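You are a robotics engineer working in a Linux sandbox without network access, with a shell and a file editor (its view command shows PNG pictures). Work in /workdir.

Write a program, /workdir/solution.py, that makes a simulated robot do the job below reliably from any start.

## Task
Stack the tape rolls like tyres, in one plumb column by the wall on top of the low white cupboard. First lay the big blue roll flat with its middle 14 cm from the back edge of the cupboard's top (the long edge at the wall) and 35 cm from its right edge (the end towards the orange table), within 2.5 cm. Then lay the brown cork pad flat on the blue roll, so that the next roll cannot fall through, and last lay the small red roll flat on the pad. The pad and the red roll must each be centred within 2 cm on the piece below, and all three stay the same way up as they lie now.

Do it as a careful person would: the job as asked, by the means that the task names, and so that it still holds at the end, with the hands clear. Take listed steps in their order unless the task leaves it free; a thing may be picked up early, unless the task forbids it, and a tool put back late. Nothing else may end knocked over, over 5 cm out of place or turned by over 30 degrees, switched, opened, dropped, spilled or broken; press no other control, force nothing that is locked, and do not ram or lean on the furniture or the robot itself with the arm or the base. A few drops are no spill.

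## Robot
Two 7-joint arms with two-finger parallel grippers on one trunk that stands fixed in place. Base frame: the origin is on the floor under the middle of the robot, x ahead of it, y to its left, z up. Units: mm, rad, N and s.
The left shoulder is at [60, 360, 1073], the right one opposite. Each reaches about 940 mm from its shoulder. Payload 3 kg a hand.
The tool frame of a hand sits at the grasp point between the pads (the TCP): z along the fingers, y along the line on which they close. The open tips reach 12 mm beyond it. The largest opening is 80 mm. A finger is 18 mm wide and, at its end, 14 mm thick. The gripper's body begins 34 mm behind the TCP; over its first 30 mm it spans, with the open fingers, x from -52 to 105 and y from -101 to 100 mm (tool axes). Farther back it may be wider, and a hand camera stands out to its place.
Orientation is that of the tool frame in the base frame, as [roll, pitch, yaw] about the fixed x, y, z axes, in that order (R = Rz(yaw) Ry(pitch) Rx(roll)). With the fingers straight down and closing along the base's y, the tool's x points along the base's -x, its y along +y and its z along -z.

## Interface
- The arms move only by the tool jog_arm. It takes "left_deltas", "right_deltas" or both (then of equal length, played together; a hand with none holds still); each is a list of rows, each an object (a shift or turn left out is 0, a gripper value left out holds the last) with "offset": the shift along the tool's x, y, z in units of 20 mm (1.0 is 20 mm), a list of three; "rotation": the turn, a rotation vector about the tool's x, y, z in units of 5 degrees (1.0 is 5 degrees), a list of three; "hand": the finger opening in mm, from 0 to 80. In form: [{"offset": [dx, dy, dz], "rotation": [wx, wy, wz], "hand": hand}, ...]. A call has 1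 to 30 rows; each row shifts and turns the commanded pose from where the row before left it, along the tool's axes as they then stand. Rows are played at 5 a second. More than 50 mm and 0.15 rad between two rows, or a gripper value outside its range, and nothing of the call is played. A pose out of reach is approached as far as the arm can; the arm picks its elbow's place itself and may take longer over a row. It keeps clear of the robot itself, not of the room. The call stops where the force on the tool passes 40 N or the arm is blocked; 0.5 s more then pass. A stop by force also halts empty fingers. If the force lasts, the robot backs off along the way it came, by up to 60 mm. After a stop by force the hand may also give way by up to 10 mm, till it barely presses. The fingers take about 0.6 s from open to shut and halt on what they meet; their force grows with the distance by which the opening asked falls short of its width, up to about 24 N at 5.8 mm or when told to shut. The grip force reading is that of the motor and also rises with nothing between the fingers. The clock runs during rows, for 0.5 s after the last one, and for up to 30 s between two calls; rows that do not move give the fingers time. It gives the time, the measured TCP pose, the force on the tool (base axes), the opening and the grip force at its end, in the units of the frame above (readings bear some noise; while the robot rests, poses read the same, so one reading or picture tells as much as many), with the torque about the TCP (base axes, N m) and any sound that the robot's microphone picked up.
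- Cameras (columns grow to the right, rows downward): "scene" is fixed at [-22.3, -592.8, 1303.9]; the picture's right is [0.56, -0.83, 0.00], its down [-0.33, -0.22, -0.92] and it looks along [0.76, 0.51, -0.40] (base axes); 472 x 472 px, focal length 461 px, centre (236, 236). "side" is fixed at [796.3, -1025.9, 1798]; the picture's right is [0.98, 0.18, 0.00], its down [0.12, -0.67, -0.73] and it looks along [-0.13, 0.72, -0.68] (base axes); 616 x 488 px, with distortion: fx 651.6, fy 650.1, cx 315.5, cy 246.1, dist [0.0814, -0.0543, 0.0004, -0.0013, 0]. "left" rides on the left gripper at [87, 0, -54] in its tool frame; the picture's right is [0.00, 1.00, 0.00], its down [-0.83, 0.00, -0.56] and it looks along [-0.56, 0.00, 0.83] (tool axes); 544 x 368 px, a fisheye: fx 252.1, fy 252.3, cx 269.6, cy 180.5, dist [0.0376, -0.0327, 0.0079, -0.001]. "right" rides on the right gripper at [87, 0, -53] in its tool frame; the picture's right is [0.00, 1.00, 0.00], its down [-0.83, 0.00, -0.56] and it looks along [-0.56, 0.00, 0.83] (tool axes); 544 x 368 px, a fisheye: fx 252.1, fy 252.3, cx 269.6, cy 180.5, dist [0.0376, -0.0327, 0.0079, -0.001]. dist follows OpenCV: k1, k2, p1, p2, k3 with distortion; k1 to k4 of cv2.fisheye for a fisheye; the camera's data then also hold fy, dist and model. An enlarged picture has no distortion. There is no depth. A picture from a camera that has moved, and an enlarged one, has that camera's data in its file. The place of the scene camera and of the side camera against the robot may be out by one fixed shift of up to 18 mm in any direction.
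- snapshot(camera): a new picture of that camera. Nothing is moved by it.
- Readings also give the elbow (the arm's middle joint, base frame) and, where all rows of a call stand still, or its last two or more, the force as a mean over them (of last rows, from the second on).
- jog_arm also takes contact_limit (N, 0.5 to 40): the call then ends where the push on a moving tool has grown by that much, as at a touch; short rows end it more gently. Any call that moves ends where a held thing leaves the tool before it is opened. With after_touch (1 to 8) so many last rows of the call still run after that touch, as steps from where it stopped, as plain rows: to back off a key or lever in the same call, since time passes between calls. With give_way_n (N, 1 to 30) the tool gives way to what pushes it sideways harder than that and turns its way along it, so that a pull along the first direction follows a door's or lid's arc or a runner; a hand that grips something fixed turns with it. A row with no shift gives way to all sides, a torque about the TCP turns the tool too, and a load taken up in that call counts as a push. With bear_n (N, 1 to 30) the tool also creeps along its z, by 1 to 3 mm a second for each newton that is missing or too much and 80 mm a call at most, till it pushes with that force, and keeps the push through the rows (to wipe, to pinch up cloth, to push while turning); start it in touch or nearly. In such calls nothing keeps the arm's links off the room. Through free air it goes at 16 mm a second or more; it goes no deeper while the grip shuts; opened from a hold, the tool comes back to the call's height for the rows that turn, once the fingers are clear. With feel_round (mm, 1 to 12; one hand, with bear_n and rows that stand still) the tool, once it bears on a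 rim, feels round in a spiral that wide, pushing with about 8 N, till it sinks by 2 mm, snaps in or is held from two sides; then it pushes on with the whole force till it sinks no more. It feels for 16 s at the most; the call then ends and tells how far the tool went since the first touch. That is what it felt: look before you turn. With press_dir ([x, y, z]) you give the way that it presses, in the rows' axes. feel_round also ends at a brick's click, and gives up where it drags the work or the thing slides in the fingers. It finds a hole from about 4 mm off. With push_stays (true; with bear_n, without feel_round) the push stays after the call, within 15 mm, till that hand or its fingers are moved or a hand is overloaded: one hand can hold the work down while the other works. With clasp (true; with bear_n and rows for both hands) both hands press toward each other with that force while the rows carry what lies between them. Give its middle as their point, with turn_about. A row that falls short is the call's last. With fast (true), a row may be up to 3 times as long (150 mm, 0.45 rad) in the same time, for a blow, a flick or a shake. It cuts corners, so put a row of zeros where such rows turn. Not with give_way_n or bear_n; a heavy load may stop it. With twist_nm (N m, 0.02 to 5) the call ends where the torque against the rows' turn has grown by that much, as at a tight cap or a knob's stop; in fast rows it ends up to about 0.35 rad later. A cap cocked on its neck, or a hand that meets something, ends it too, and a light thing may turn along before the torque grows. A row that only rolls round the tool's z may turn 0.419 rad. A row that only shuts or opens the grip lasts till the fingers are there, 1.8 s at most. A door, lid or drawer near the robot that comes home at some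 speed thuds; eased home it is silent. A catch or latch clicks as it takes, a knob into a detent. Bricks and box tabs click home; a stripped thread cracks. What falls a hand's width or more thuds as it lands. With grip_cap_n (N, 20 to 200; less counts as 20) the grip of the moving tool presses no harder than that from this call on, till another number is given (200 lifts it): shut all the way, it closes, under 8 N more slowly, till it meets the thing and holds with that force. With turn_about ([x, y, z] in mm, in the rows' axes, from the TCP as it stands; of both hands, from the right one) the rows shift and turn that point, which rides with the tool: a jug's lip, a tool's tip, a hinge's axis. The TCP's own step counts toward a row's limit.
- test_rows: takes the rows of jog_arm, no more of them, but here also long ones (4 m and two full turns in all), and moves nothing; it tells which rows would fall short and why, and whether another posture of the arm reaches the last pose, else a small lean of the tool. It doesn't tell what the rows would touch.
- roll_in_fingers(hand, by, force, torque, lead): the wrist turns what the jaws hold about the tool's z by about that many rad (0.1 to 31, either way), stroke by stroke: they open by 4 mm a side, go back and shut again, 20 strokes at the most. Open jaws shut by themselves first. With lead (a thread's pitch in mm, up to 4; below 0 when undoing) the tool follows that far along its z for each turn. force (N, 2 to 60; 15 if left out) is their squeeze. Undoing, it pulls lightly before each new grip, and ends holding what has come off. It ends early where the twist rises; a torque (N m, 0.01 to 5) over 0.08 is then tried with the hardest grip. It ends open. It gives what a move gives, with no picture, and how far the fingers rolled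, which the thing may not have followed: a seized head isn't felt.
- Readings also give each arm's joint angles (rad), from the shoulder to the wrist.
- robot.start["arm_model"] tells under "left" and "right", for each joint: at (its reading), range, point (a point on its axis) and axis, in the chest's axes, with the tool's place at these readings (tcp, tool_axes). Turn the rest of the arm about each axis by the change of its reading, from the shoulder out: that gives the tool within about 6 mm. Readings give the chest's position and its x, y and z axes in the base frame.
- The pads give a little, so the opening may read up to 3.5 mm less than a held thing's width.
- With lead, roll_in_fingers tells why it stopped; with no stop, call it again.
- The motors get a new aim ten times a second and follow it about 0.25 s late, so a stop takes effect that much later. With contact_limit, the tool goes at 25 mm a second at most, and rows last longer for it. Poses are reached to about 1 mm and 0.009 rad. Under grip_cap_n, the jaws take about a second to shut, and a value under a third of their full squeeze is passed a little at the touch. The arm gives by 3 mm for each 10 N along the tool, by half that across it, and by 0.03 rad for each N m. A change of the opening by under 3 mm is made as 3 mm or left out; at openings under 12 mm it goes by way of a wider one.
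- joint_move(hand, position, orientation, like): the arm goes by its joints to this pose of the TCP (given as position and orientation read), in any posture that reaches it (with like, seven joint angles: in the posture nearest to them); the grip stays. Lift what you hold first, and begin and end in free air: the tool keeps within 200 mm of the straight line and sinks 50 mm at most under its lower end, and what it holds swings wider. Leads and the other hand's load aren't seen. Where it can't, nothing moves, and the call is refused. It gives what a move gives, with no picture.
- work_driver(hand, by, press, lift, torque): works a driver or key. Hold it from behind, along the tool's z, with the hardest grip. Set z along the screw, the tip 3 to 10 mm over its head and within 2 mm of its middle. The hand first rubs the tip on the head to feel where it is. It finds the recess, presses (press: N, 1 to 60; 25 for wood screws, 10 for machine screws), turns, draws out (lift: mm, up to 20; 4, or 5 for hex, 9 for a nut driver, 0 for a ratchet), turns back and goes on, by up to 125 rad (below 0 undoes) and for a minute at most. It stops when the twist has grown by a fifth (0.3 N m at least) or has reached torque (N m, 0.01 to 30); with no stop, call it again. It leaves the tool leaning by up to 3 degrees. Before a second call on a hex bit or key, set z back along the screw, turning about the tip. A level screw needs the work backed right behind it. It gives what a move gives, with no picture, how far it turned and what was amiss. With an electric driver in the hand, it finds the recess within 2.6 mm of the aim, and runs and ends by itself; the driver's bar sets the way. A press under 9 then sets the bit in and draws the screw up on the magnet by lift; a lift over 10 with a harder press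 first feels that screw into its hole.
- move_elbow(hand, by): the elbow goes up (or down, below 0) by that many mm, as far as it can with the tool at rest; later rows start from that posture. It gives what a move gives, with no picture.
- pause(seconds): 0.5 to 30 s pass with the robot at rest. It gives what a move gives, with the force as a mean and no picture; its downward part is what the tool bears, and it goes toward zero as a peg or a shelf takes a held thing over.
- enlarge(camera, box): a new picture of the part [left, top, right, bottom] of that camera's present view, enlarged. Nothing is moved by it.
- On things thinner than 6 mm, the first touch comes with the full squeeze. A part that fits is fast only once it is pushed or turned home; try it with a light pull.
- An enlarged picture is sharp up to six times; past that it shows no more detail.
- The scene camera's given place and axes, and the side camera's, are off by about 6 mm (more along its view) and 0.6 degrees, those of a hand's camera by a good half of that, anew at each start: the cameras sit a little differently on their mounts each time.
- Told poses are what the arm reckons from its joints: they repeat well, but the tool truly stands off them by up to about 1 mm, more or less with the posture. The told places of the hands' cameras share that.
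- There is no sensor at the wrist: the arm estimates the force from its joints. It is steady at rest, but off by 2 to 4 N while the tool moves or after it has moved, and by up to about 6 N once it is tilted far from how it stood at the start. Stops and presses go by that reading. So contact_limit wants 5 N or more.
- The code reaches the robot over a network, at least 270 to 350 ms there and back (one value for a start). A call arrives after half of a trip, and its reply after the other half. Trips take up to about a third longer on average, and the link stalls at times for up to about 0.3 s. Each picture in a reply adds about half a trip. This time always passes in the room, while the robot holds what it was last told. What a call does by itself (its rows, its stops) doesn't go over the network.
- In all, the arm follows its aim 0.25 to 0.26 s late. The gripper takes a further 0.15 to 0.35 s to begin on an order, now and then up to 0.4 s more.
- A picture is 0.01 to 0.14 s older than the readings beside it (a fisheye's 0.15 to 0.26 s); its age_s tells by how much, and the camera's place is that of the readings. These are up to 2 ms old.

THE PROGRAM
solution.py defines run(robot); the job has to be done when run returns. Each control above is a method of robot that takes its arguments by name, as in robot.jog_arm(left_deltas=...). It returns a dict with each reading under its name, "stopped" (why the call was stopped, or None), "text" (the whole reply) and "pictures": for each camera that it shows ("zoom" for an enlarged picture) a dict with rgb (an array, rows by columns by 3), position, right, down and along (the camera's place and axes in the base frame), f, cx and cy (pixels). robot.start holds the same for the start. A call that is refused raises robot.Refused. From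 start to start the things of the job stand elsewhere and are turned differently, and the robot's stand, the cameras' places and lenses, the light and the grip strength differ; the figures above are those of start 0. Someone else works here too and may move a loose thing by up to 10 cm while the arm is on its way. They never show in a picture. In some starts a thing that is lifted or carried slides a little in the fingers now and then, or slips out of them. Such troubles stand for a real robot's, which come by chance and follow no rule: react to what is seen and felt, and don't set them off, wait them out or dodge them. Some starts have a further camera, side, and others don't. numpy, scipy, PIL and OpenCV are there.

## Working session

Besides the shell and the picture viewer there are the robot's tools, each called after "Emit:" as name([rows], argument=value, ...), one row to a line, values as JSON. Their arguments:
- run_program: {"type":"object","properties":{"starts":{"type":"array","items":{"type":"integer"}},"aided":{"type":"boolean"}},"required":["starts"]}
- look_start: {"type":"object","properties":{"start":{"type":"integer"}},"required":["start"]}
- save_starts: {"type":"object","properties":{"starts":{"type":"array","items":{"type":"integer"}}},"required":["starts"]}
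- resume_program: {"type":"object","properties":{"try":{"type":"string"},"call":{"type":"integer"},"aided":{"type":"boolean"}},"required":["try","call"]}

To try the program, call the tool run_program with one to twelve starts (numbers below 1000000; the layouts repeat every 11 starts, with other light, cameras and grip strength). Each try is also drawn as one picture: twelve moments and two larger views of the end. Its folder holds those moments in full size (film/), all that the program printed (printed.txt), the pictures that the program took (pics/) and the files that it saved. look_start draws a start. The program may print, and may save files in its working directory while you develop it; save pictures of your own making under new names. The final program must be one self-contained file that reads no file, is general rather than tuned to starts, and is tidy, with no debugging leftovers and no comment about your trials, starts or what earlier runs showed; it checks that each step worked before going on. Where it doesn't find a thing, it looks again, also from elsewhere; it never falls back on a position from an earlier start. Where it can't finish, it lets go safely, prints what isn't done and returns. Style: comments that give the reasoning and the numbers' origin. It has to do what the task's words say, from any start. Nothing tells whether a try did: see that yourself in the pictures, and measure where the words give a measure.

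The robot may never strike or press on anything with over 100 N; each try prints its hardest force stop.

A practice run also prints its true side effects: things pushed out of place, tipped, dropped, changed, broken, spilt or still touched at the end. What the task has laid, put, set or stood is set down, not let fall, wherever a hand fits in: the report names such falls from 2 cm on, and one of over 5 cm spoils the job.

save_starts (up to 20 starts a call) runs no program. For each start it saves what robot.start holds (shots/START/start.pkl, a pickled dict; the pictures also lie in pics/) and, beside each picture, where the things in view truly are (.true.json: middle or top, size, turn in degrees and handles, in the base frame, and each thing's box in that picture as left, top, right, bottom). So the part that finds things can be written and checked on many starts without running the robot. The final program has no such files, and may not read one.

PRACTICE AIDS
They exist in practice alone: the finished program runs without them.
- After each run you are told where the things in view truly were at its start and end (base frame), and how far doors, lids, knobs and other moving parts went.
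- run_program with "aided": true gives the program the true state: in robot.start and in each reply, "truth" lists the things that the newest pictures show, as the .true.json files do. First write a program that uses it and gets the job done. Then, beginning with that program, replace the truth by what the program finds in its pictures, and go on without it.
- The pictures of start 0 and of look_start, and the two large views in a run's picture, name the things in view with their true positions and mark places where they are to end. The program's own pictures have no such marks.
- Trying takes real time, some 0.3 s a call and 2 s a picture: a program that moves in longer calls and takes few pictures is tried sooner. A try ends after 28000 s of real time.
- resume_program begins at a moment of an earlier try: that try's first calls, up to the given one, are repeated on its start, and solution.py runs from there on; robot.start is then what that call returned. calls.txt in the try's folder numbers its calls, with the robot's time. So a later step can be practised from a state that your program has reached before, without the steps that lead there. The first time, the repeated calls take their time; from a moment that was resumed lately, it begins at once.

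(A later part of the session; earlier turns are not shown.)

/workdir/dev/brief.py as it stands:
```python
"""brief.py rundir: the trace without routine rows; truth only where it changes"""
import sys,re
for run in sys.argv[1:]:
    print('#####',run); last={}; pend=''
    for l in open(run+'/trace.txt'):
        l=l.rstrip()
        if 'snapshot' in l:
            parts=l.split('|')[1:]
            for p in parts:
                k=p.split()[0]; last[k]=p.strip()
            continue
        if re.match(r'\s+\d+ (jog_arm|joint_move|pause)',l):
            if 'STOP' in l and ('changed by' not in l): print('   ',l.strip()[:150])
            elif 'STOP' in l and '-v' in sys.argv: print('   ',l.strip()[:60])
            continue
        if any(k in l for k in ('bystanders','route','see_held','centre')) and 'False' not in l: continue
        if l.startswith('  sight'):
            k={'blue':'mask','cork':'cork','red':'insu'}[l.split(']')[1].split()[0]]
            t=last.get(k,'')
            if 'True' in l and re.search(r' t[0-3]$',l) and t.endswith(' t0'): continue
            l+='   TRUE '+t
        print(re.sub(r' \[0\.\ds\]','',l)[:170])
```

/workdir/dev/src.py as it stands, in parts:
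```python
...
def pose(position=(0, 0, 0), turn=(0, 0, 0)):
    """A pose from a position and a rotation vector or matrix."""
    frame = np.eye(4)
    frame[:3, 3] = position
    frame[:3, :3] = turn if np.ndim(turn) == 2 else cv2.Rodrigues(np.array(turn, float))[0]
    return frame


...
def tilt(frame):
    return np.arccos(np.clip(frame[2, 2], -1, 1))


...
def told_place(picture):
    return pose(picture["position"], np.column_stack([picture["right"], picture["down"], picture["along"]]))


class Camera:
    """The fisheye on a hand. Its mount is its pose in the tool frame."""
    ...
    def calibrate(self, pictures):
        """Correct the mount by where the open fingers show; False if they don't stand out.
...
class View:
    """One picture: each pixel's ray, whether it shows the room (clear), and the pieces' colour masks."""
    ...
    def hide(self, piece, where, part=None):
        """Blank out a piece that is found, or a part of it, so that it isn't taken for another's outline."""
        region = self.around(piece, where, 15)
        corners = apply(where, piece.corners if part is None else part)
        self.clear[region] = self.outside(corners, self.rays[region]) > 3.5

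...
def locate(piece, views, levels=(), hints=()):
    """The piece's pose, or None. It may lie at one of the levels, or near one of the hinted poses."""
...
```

Emit:
run_program(starts=[1007,1010,1002], aided=true)

```text
start 1007: the program ran to its end; ended at 209 s after 120 calls; force stops 0; side effects: none; picture: runs/023_start1007/film.png
truly, at the start (base frame, mm): masking tape middle [400.0, -342.0, 812.0], turned 90.0 degrees; cupboard top top [498.0, -60.0, 800.0], turned -90.0 degrees; cork pad middle [436.0, -167.0, 809.0], turned 118.0 degrees; insulating tape middle [360.0, -55.0, 809.0], turned -72.0 degrees; rubber stamp middle [598.0, -380.0, 839.0], turned -90.0 degrees; top left parts cabinet drawer middle [601.0, -644.0, 1008.0], slid to 0.0 (shut 0.0, open 125.0); square plywood template middle [425.0, 174.0, 802.0], turned -97.0 degrees; second left parts cabinet drawer middle [601.0, -644.0, 935.0], slid to 0.0 (shut 0.0, open 125.0); third left parts cabinet drawer middle [601.0, -644.0, 862.0], slid to 0.0 (shut 0.0, open 125.0); bottom left parts cabinet drawer middle [601.0, -644.0, 789.0], slid to 0.0 (shut 0.0, open 125.0); blue paper square middle [410.0, -690.0, 760.0], its own corners [[333.0, -598.0, 760.0], [318.0, -767.0, 761.0], [487.0, -782.0, 761.0], [502.0, -613.0, 760.0]], 100% lying open; top second parts cabinet drawer middle [601.0, -741.0, 1008.0], slid to 0.0 (shut 0.0, open 125.0); second second parts cabinet drawer middle [601.0, -741.0, 935.0], slid to 0.0 (shut 0.0, open 125.0)
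truly, at the end (base frame, mm): masking tape middle [559.0, -110.0, 812.0], turned -126.0 degrees; cupboard top top [498.0, -60.0, 800.0], turned -90.0 degrees; cork pad middle [560.0, -112.0, 834.0], turned 141.0 degrees; insulating tape middle [560.0, -112.0, 852.0], turned -75.0 degrees; rubber stamp middle [598.0, -380.0, 839.0], turned -90.0 degrees; top left parts cabinet drawer middle [601.0, -644.0, 1008.0], slid to 0.0 (shut 0.0, open 125.0); second left parts cabinet drawer middle [601.0, -644.0, 935.0], slid to 0.0 (shut 0.0, open 125.0)
truly, parts that move: top left parts cabinet drawer slides from 0 (shut) to 125 (open) mm: 0 at the start, 0 to 0 on the way, 0 at the end; second left parts cabinet drawer slides from 0 (shut) to 125 (open) mm: 0 at the start, 0 to 0 on the way, 0 at the end; third left parts cabinet drawer slides from 0 (shut) to 125 (open) mm: 0 at the start, 0 to 0 on the way, 0 at the end; bottom left parts cabinet drawer slides from 0 (shut) to 125 (open) mm: 0 at the start, 0 to 0 on the way, 0 at the end; top second parts cabinet drawer slides from 0 (shut) to 125 (open) mm: 0 at the start, 0 to 0 on the way, 0 at the end; second second parts cabinet drawer slides from 0 (shut) to 125 (open) mm: 0 at the start, 0 to 0 on the way, 0 at the end; third second parts cabinet drawer slides from 0 (shut) to 125 (open) mm: 0 at the start, 0 to 0 on the way, 0 at the end; bottom second parts cabinet drawer slides from 0 (shut) to 125 (open) mm: 0 at the start, 0 to 0 on the way, 0 at the end
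Done: the blue roll, the cork pad and the red roll stand in one column.
steps: ['blue', 'blue', 'cork', 'red', 'red']

start 1010: the program ran to its end; ended at 149 s after 83 calls; force stops 0; side effects: none; picture: runs/023_start1010/film.png
truly, at the start (base frame, mm): masking tape middle [483.0, -464.0, 812.0], turned 89.0 degrees; cupboard top top [498.0, -110.0, 800.0], turned -90.0 degrees; cork pad middle [422.0, -317.0, 809.0], turned -108.0 degrees; insulating tape middle [408.0, -114.0, 809.0], turned -170.0 degrees; top left parts cabinet drawer middle [601.0, -695.0, 1008.0], slid to 0.0 (shut 0.0, open 125.0); second left parts cabinet drawer middle [601.0, -695.0, 935.0], slid to 0.0 (shut 0.0, open 125.0); square plywood template middle [425.0, 23.0, 802.0], turned -97.0 degrees; top second parts cabinet drawer middle [601.0, -792.0, 1008.0], slid to 0.0 (shut 0.0, open 125.0); third left parts cabinet drawer middle [601.0, -695.0, 862.0], slid to 0.0 (shut 0.0, open 125.0); second second parts cabinet drawer middle [601.0, -792.0, 935.0], slid to 0.0 (shut 0.0, open 125.0); blue paper square middle [410.0, -740.0, 760.0], its own corners [[333.0, -648.0, 760.0], [318.0, -817.0, 761.0], [487.0, -832.0, 761.0], [502.0, -663.0, 760.0]], 100% lying open; rubber stamp middle [598.0, -430.0, 839.0], turned -90.0 degrees; bottom left parts cabinet drawer middle [601.0, -695.0, 789.0], slid to 0.0 (shut 0.0, open 125.0); third second parts cabinet drawer middle [601.0, -792.0, 862.0], slid to 0.0 (shut 0.0, open 125.0); chequered paper square middle [205.0, -745.0, 760.0], its own corners [[114.0, -666.0, 761.0], [126.0, -836.0, 760.0], [296.0, -824.0, 760.0], [284.0, -654.0, 760.0]], 100% lying open; top third parts cabinet drawer middle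 [601.0, -889.0, 1008.0], slid to 0.0 (shut 0.0, open 125.0)
truly, at the end (base frame, mm): masking tape middle [563.0, -162.0, 812.0], turned 89.0 degrees; cupboard top top [498.0, -110.0, 800.0], turned -90.0 degrees; cork pad middle [563.0, -163.0, 834.0], turned -154.0 degrees; insulating tape middle [563.0, -163.0, 852.0], turned -170.0 degrees; rubber stamp middle [598.0, -430.0, 839.0], turned -90.0 degrees; top left parts cabinet drawer middle [601.0, -695.0, 1008.0], slid to 0.0 (shut 0.0, open 125.0); second left parts cabinet drawer middle [601.0, -695.0, 935.0], slid to 0.0 (shut 0.0, open 125.0)
truly, parts that move: top left parts cabinet drawer slides from 0 (shut) to 125 (open) mm: 0 at the start, 0 to 0 on the way, 0 at the end; second left parts cabinet drawer slides from 0 (shut) to 125 (open) mm: 0 at the start, 0 to 0 on the way, 0 at the end; top second parts cabinet drawer slides from 0 (shut) to 125 (open) mm: 0 at the start, 0 to 0 on the way, 0 at the end; third left parts cabinet drawer slides from 0 (shut) to 125 (open) mm: 0 at the start, 0 to 0 on the way, 0 at the end; second second parts cabinet drawer slides from 0 (shut) to 125 (open) mm: 0 at the start, 0 to 0 on the way, 0 at the end; bottom left parts cabinet drawer slides from 0 (shut) to 125 (open) mm: 0 at the start, 0 to 0 on the way, 0 at the end; third second parts cabinet drawer slides from 0 (shut) to 125 (open) mm: 0 at the start, 0 to 0 on the way, 0 at the end; top third parts cabinet drawer slides from 0 (shut) to 125 (open) mm: 0 at the start, 0 to 0 on the way, 0 at the end
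Done: the blue roll, the cork pad and the red roll stand in one column.
steps: ['blue', 'cork', 'red']

start 1002: the program ran to its end; ended at 145 s after 83 calls; force stops 0; side effects: none; picture: runs/023_start1002/film.png
truly, at the start (base frame, mm): masking tape middle [334.0, -367.0, 812.0], turned -16.0 degrees; cupboard top top [448.0, -60.0, 800.0], turned -90.0 degrees; cork pad middle [352.0, -86.0, 809.0], turned 95.0 degrees; insulating tape middle [449.0, -238.0, 809.0], turned 153.0 degrees; top left parts cabinet drawer middle [551.0, -645.0, 1008.0], slid to 0.0 (shut 0.0, open 125.0); second left parts cabinet drawer middle [551.0, -645.0, 935.0], slid to 0.0 (shut 0.0, open 125.0); top second parts cabinet drawer middle [551.0, -742.0, 1008.0], slid to 0.0 (shut 0.0, open 125.0); third left parts cabinet drawer middle [551.0, -645.0, 862.0], slid to 0.0 (shut 0.0, open 125.0); second second parts cabinet drawer middle [551.0, -742.0, 935.0], slid to 0.0 (shut 0.0, open 125.0); square plywood template middle [375.0, 84.0, 802.0], turned -97.0 degrees; rubber stamp middle [548.0, -380.0, 839.0], turned -90.0 degrees; third second parts cabinet drawer middle [551.0, -742.0, 862.0], slid to 0.0 (shut 0.0, open 125.0); bottom left parts cabinet drawer middle [551.0, -645.0, 789.0], slid to 0.0 (shut 0.0, open 125.0); top third parts cabinet drawer middle [551.0, -839.0, 1008.0], slid to 0.0 (shut 0.0, open 125.0); blue paper square middle [360.0, -690.0, 760.0], its own corners [[283.0, -598.0, 760.0], [268.0, -767.0, 761.0], [437.0, -782.0, 761.0], [452.0, -613.0, 760.0]], 100% lying open; second third parts cabinet drawer middle [551.0, -839.0, 935.0], slid to 0.0 (shut 0.0, open 125.0)
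truly, at the end (base frame, mm): masking tape middle [505.0, -113.0, 812.0], turned -40.0 degrees; cupboard top top [448.0, -60.0, 800.0], turned -90.0 degrees; cork pad middle [505.0, -113.0, 834.0], turned 96.0 degrees; insulating tape middle [505.0, -113.0, 852.0], turned 153.0 degrees; rubber stamp middle [548.0, -380.0, 839.0], turned -90.0 degrees; top left parts cabinet drawer middle [551.0, -645.0, 1008.0], slid to 0.0 (shut 0.0, open 125.0); second left parts cabinet drawer middle [551.0, -645.0, 935.0], slid to 0.0 (shut 0.0, open 125.0)
truly, parts that move: top left parts cabinet drawer slides from 0 (shut) to 125 (open) mm: 0 at the start, 0 to 0 on the way, 0 at the end; second left parts cabinet drawer slides from 0 (shut) to 125 (open) mm: 0 at the start, 0 to 0 on the way, 0 at the end; top second parts cabinet drawer slides from 0 (shut) to 125 (open) mm: 0 at the start, 0 to 0 on the way, 0 at the end; third left parts cabinet drawer slides from 0 (shut) to 125 (open) mm: 0 at the start, 0 to 0 on the way, 0 at the end; second second parts cabinet drawer slides from 0 (shut) to 125 (open) mm: 0 at the start, 0 to 0 on the way, 0 at the end; third second parts cabinet drawer slides from 0 (shut) to 125 (open) mm: 0 at the start, 0 to 0 on the way, 0 at the end; bottom left parts cabinet drawer slides from 0 (shut) to 125 (open) mm: 0 at the start, 0 to 0 on the way, 0 at the end; top third parts cabinet drawer slides from 0 (shut) to 125 (open) mm: 0 at the start, 0 to 0 on the way, 0 at the end
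Done: the blue roll, the cork pad and the red roll stand in one column.
steps: ['blue', 'cork', 'red']
```

```bash
cd /workdir; ls runs/022_start1007/pics | head -6; cat runs/022_start1007/pics/$(ls runs/022_start1007/pics | grep json | head -1); echo; cat dev/load.py; python3 dev/brief.py runs/023_start1007 | cut -c1-170
```

```text
000_left.json
000_left.png
000_right.json
000_right.png
000_scene.json
000_scene.png
{"position": [397.3, -27.6, 1126.4], "right": [-0.0, 1.0, 0.0007], "down": [0.8273, -0.0003, 0.5617], "along": [0.5617, 0.0006, -0.8273], "f": 252.1, "cx": 269.6, "cy": 180.5, "fy": 252.3, "dist": [0.0376, -0.0327, 0.0079, -0.001], "model": "fisheye", "age_s": 0.186}
import sys,pickle,cv2,numpy as np
sys.path.insert(0,'/workdir/dev'); import src as S
from scipy.spatial.transform import Rotation as Ro
np.set_printoptions(precision=1,suppress=True,linewidth=200)
def toolof(r): return S.pose(r['right_position'],Ro.from_euler('xyz',r['right_orientation']).as_matrix())
class Run:
    def __init__(s,run):
        s.L=L=pickle.load(open(f'/workdir/runs/{run}/log.pkl','rb'))
        st=L[0][1]; s.cam=S.Camera(st['pictures']['right'],toolof(st))
        s.cam.calibrate([r['pictures']['right'] for n,r in L if n=='snapshot' and 'right' in r['pictures']][:2])
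    def reading(s,i): return [r for n,r in s.L[:i] if 'right_grip_width' in r][-1]
    def view(s,i,*a): return S.View(s.cam,s.L[i][1]['pictures']['right'],s.reading(i)['right_grip_width'],*a)
    def truth(s,i):
        T={}
        for n,r in s.L[:i+1]:
            for t in r.get('truth') or []: T[t['name']]=t
        return T
def P(w): return None if w is None else f'{w[:3, 3]} h{np.degrees(np.arctan2(w[1, 0], w[0, 0])):.0f} t{np.degrees(S.tilt(w)):.0f}'
##### runs/023_start1007
  find_top [3.3s] [ 700.3 -459.4  798.3] h0 t0 422.0 804.0 goal [ 557.9 -110.3  810.8]
  next_step ===== blue roll -> [ 557.9 -110.3  810.8]
  plan_lift [ 400.1 -389.2  814.7] h-0 lean0 -> [ 557.9 -110.3  810.8] h-0 t0
  plan_lift [ 383.9 -451.9  816.2] h-0 lean0 -> [ 557.9 -110.3  810.8] h-0 t0
  plan_lift [ 382.8 -452.3  815.8] h0 lean0 -> [ 557.9 -110.3  810.8] h0 t0
    27 jog_arm 19 t 45.3 [458.1, -325.8, 869.8] F [0.3, 1.0, -1.2] w 0.0 q3 -0.086 STOP stopped in row 6 (right hand): the held thing left the tool; the c
  next_step ===== blue roll -> [ 557.9 -110.3  810.8]
  plan_lift [ 478.8 -360.7  815. ] h0 lean0 -> [ 557.9 -110.3  810.8] h0 t0
  plan_lift [ 478.7 -360.3  816.6] h0 lean0 -> [ 557.9 -110.3  810.8] h0 t0
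  next_step ===== cork pad -> [ 558.  -109.5  832.3]
  plan_lift [ 436.  -166.5  815.7] h-62 lean0 -> [ 558.  -109.5  832.3] h164 t0
  plan_lift [ 437.5 -167.5  816.4] h-62 lean0 -> [ 558.  -109.5  832.3] h141 t0
  next_step ===== red roll -> [ 559.1 -111.4  850.8]
  plan_lift [359.3 -54.7 817.2] h30 lean0 -> [ 559.1 -111.4  850.8] h0 t0
  plan_lift [359.6 -54.9 816.9] h30 lean0 -> [ 559.1 -111.4  850.8] h0 t0
    90 jog_arm 12 t 155.8 [392.7, -97.1, 835.8] F [-1.1, 0.0, -1.7] w 37.4 q3 0.321 STOP stopped in row 6 (right hand): the held thing left the tool; the 
  next_step ===== red roll -> [ 559.1 -111.3  850.8]
  plan_lift [375.9 -78.1 816.6] h15 lean0 -> [ 559.1 -111.3  850.8] h0 t0
  plan_lift [375.7 -78.3 816.4] h15 lean0 -> [ 559.1 -111.3  850.8] h0 t0
```

```bash
cd /workdir; cat > dev/timeline.py <<'E'
"""timeline.py rundir...: where the pieces are in each saved right-hand picture of a run without a log"""
import sys,glob,json,cv2,numpy as np
sys.path.insert(0,'/workdir/dev'); import src as S
np.set_printoptions(precision=0,suppress=True,linewidth=200)
def load(f):
    p=json.load(open(f[:-4]+'.json')); p['rgb']=cv2.imread(f)[...,::-1].copy(); return p
M=S.pose((87,0,-53),np.column_stack([(0,1,0),(-.8273,0,-.5617),(-.5617,0,.8273)]))
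for run in sys.argv[1:]:
    print('###',run)
    fs=sorted(glob.glob(run+'/pics/*_right.png')); ps=[load(f) for f in fs]
    cam=S.Camera(ps[0],S.told_place(ps[0])@np.linalg.inv(M)); cam.calibrate(ps[1:3])
    last={}
    for f,p in zip(fs[1:],ps[1:]):
        tcp=(S.told_place(p)@np.linalg.inv(M))[:3,3]
        if tcp[2]<1000: print('  ',f.split('/')[-1][:3],'low',tcp); continue
        v=S.View(cam,p,80); out=[]
        for pc,lv in ((S.RED,[800,843]),(S.PAD,[800,825]),(S.BLUE,[800])):
            w=S.locate(pc,[v],lv,[last[pc]] if pc in last else [])
            if w is not None: last[pc]=w; v.hide(pc,w)
            out.append(f"{pc.name[:4]} {None if w is None else w[:3,3]}"+(f" t{np.degrees(S.tilt(w)):.0f}" if w is not None and S.tilt(w)>.1 else ''))
        print('  ',f.split('/')[-1][:3],*out[::-1])
E
python3 dev/timeline.py runs/022_start1007 runs/022_start1010 runs/022_start1002 runs/022_start1005 | awk '/###/{print;next} / low /{printf "%s", (lastlow?" ;":"      low") " " $3 $4 "," $5 "," $6 $7; lastlow=1; next} {if(lastlow)print ""; lastlow=0; print}'
```

```text
### runs/022_start1007
   005 blue [ 400. -344.  813.] cork [ 436. -167.  806.] red  [360. -49. 798.]
   007 blue [ 402. -346.  808.] cork [ 438. -169.  805.] red  [362. -56. 803.]
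   011 blue [ 402. -345.  809.] cork [ 438. -169.  807.] red  [361. -57. 810.]
   015 blue [ 400. -344.  814.] cork [ 436. -168.  806.] red  [359. -53. 805.]
      low [401.,-391.,850.] ; [401.,-391.,817.] ; [417.,-367.,837.]
   037 blue [ 401. -260.  815.] cork [ 435. -152.  807.] red  [359. -52. 803.]
   041 blue [ 403. -261.  811.] cork [ 436. -154.  809.] red  [361. -56. 809.]
      low [402.,-306.,853.] ; [402.,-308.,817.] ; [402.,-307.,852.]
   063 blue [ 481. -253.  813.] cork [ 436. -152.  806.] red  [359. -52. 803.]
   067 blue [ 483. -254.  811.] cork [ 437. -153.  810.] red  [361. -56. 809.]
      low [482.,-299.,851.] ; [481.,-300.,821.] ; [481.,-300.,856.] ; [560.,-158.,841.]
   093 blue [ 561. -112.  811.] cork [ 437. -153.  808.] red  [362. -57. 809.] t9
   096 blue [ 560. -110.  811.] cork [ 436. -152.  807.] red  [359. -52. 803.]
      low [436.,-152.,845.] ; [435.,-155.,817.] ; [435.,-155.,855.] ; [561.,-111.,861.] ; [561.,-111.,861.]
   122 blue [ 581. -161.  810.] cork [ 437. -154.  808.] red  [361. -56. 810.]
   125 blue [ 578. -161.  812.] cork [ 436. -153.  807.] red  [360. -51. 803.]
      low [578.,-207.,852.] ; [579.,-208.,817.] ; [561.,-158.,837.]
   147 blue [ 559. -111.  812.] cork [ 437. -154.  807.] red  [362. -56. 808.] t9
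   151 blue [ 558. -110.  811.] cork [ 435. -152.  806.] red  [359. -52. 804.]
      low [435.,-152.,845.] ; [435.,-155.,818.] ; [435.,-155.,854.] ; [559.,-110.,860.]
   172 blue [ 564. -113.  799.] cork [ 559. -110.  834.] red  [361. -56. 808.]
   176 blue [ 561. -108.  807.] cork [ 559. -109.  832.] red  [360. -52. 803.]
      low [360.-55.,847.], ; [361.-56.,818.], ; [431.-75.,836.], ; [559.,-110.,880.]
   197 blue [ 564. -113.  801.] cork [ 561. -111.  831.] red  [ 562. -111.  849.]
   200 blue [ 563. -106.  802.] cork [ 560. -109.  830.] red  [ 560. -110.  851.]
### runs/022_start1010
   005 blue [ 483. -463.  819.] cork [ 423. -316.  813.] red  [ 413. -110.  803.]
   007 blue [ 486. -467.  809.] cork [ 424. -317.  808.] red  [ 412. -114.  804.]
   011 blue [ 485. -467.  810.] cork [ 424. -316.  810.] red  [ 410. -114.  810.]
   015 blue [ 483. -463.  813.] cork [ 422. -316.  813.] red  [ 410. -111.  808.]
      low [484.,-416.,853.] ; [510.,-469.,852.] ; [510.,-470.,816.] ; [510.,-469.,839.] ; [558.,-205.,840.]
   046 blue [ 560. -159.  814.] cork [ 424. -316.  810.] red  [ 410. -114.  808.]
   050 blue [ 561. -159.  814.] cork [ 424. -317.  812.] red  [ 411. -111.  806.]
      low [423.,-316.,845.] ; [424.,-313.,818.]
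   068 blue [ 561. -159.  814.] cork [ 432. -308.  812.] red  [ 411. -111.  806.]
   071 blue [ 560. -159.  813.] cork [ 432. -308.  809.] red  [ 410. -113.  808.]
      low [431.,-308.,846.] ; [431.,-306.,818.]
   089 blue [ 561. -159.  814.] cork [ 460. -302.  812.] red  [ 411. -111.  805.]
   093 blue [ 560. -159.  814.] cork [ 460. -302.  810.] red  [ 410. -114.  810.]
      low [460.,-302.,845.] ; [460.,-300.,818.]
   110 blue [ 561. -159.  814.] cork [ 467. -294.  811.] red  [ 411. -111.  806.]
   113 blue [ 560. -159.  814.] cork [ 467. -293.  810.] red  [ 410. -113.  809.]
      low [467.,-293.,846.] ; [467.,-291.,818.] ; [475.,-280.,840.] ; [560.,-158.,862.]
   136 blue [ 562. -159.  811.] cork [ 560. -159.  837.] red  [ 410. -113.  810.]
   139 blue [ 563. -158.  811.] cork [ 559. -163.  840.] red  [ 411. -111.  806.]
      low [411.,-113.,846.] ; [410.,-112.,817.] ; [435.,-120.,840.] ; [561.,-159.,879.]
   161 blue [ 563. -159.  811.] cork [ 560. -159.  838.] red  [ 562. -159.  852.]
   164 blue [ 563. -158.  811.] cork [ 560. -162.  839.] red  [ 562. -159.  854.]
### runs/022_start1002
   005 blue [ 331. -367.  816.] cork [351. -87. 809.] red  [ 450. -238.  803.]
   007 blue [ 331. -369.  812.] cork [350. -87. 809.] red  [ 450. -243.  799.]
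   011 blue [ 331. -369.  813.] cork [350. -87. 809.] red  [ 450. -245.  801.]
   015 blue [ 332. -367.  814.] cork [352. -87. 809.] red  [ 450. -238.  804.]
      low [365.,-401.,854.] ; [367.,-398.,816.]
   035 blue [ 350. -308.  814.] cork [351. -87. 809.] red  [ 449. -238.  805.]
   039 blue [ 349. -309.  813.] cork [350. -87. 809.] red  [ 450. -245.  801.]
      low [362.,-262.,854.] ; [363.,-262.,816.] ; [351.,-205.,837.] ; [516.-68.,838.],
   066 blue [ 502. -115.  813.] cork [350. -87. 809.] red  [ 450. -245.  802.]
   070 blue [ 503. -114.  811.] cork [351. -87. 809.] red  [ 449. -239.  805.]
      low [350.-87.,846.], ; [352.-84.,818.],
   088 blue [ 502. -115.  812.] cork [351. -87. 809.] red  [ 450. -244.  802.]
   092 blue [ 504. -114.  811.] cork [352. -87. 808.] red  [ 450. -238.  804.]
      low [350.-86.,845.], ; [352.-84.,816.], ; [373.,-116.,838.] ; [501.,-114.,859.]
   115 blue [ 503. -115.  811.] cork [ 504. -115.  832.] red  [ 450. -245.  801.]
   118 blue [ 506. -112.  807.] cork [ 505. -113.  832.] red  [ 450. -239.  805.]
      low [447.,-240.,847.] ; [449.,-237.,817.] ; [383.,-164.,838.] ; [503.,-115.,878.]
   140 blue [ 503. -115.  812.] cork [ 505. -115.  829.] red  [ 505. -115.  850.]
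   144 blue [ 506. -112.  807.] cork [ 504. -114.  832.] red  [ 504. -114.  852.]
### runs/022_start1005
   004 blue [ 379. -393.  813.] cork [ 394. -257.  809.] red  [368. -91. 805.]
   007 blue [ 379. -396.  806.] cork [ 392. -255.  813.] red  [366. -94. 813.]
   011 blue [ 378. -395.  807.] cork [ 392. -257.  810.] red  [365. -94. 816.]
   015 blue [ 379. -392.  814.] cork [ 395. -255.  803.] red  [368. -90. 805.]
      low [378.,-440.,851.]
   026 blue [ 430. -450.  815.] cork [ 395. -255.  804.] red  [368. -90. 806.]
   030 blue [ 431. -456.  805.] cork [ 392. -257.  809.] red  [365. -94. 815.]
      low [429.,-497.,852.] ; [429.,-498.,818.] ; [419.,-441.,838.] ; [511.,-207.,837.]
   058 blue [ 513. -160.  813.] cork [ 392. -257.  809.] red  [365. -94. 815.]
   062 blue [ 512. -160.  817.] cork [ 395. -256.  804.] red  [368. -91. 807.]
      low [392.,-256.,845.] ; [392.,-259.,817.] ; [396.,-221.,837.] ; [511.,-158.,863.]
   086 blue [ 517. -161.  800.] cork [ 509. -158.  841.] red  [365. -94. 816.]
   089 blue [ 516. -155.  807.] cork [ 515. -158.  834.] red  [368. -90. 806.]
      low [366.-93.,849.], ; [365.-95.,818.], ; [390.,-105.,837.] ; [512.,-159.,881.]
   112 blue [ 519. -161.  798.] cork [ 508. -158.  841.] red  [ 511. -159.  854.]
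   115 blue [ 517. -155.  807.] cork [ 514. -158.  835.] red  [ 515. -157.  851.]
```

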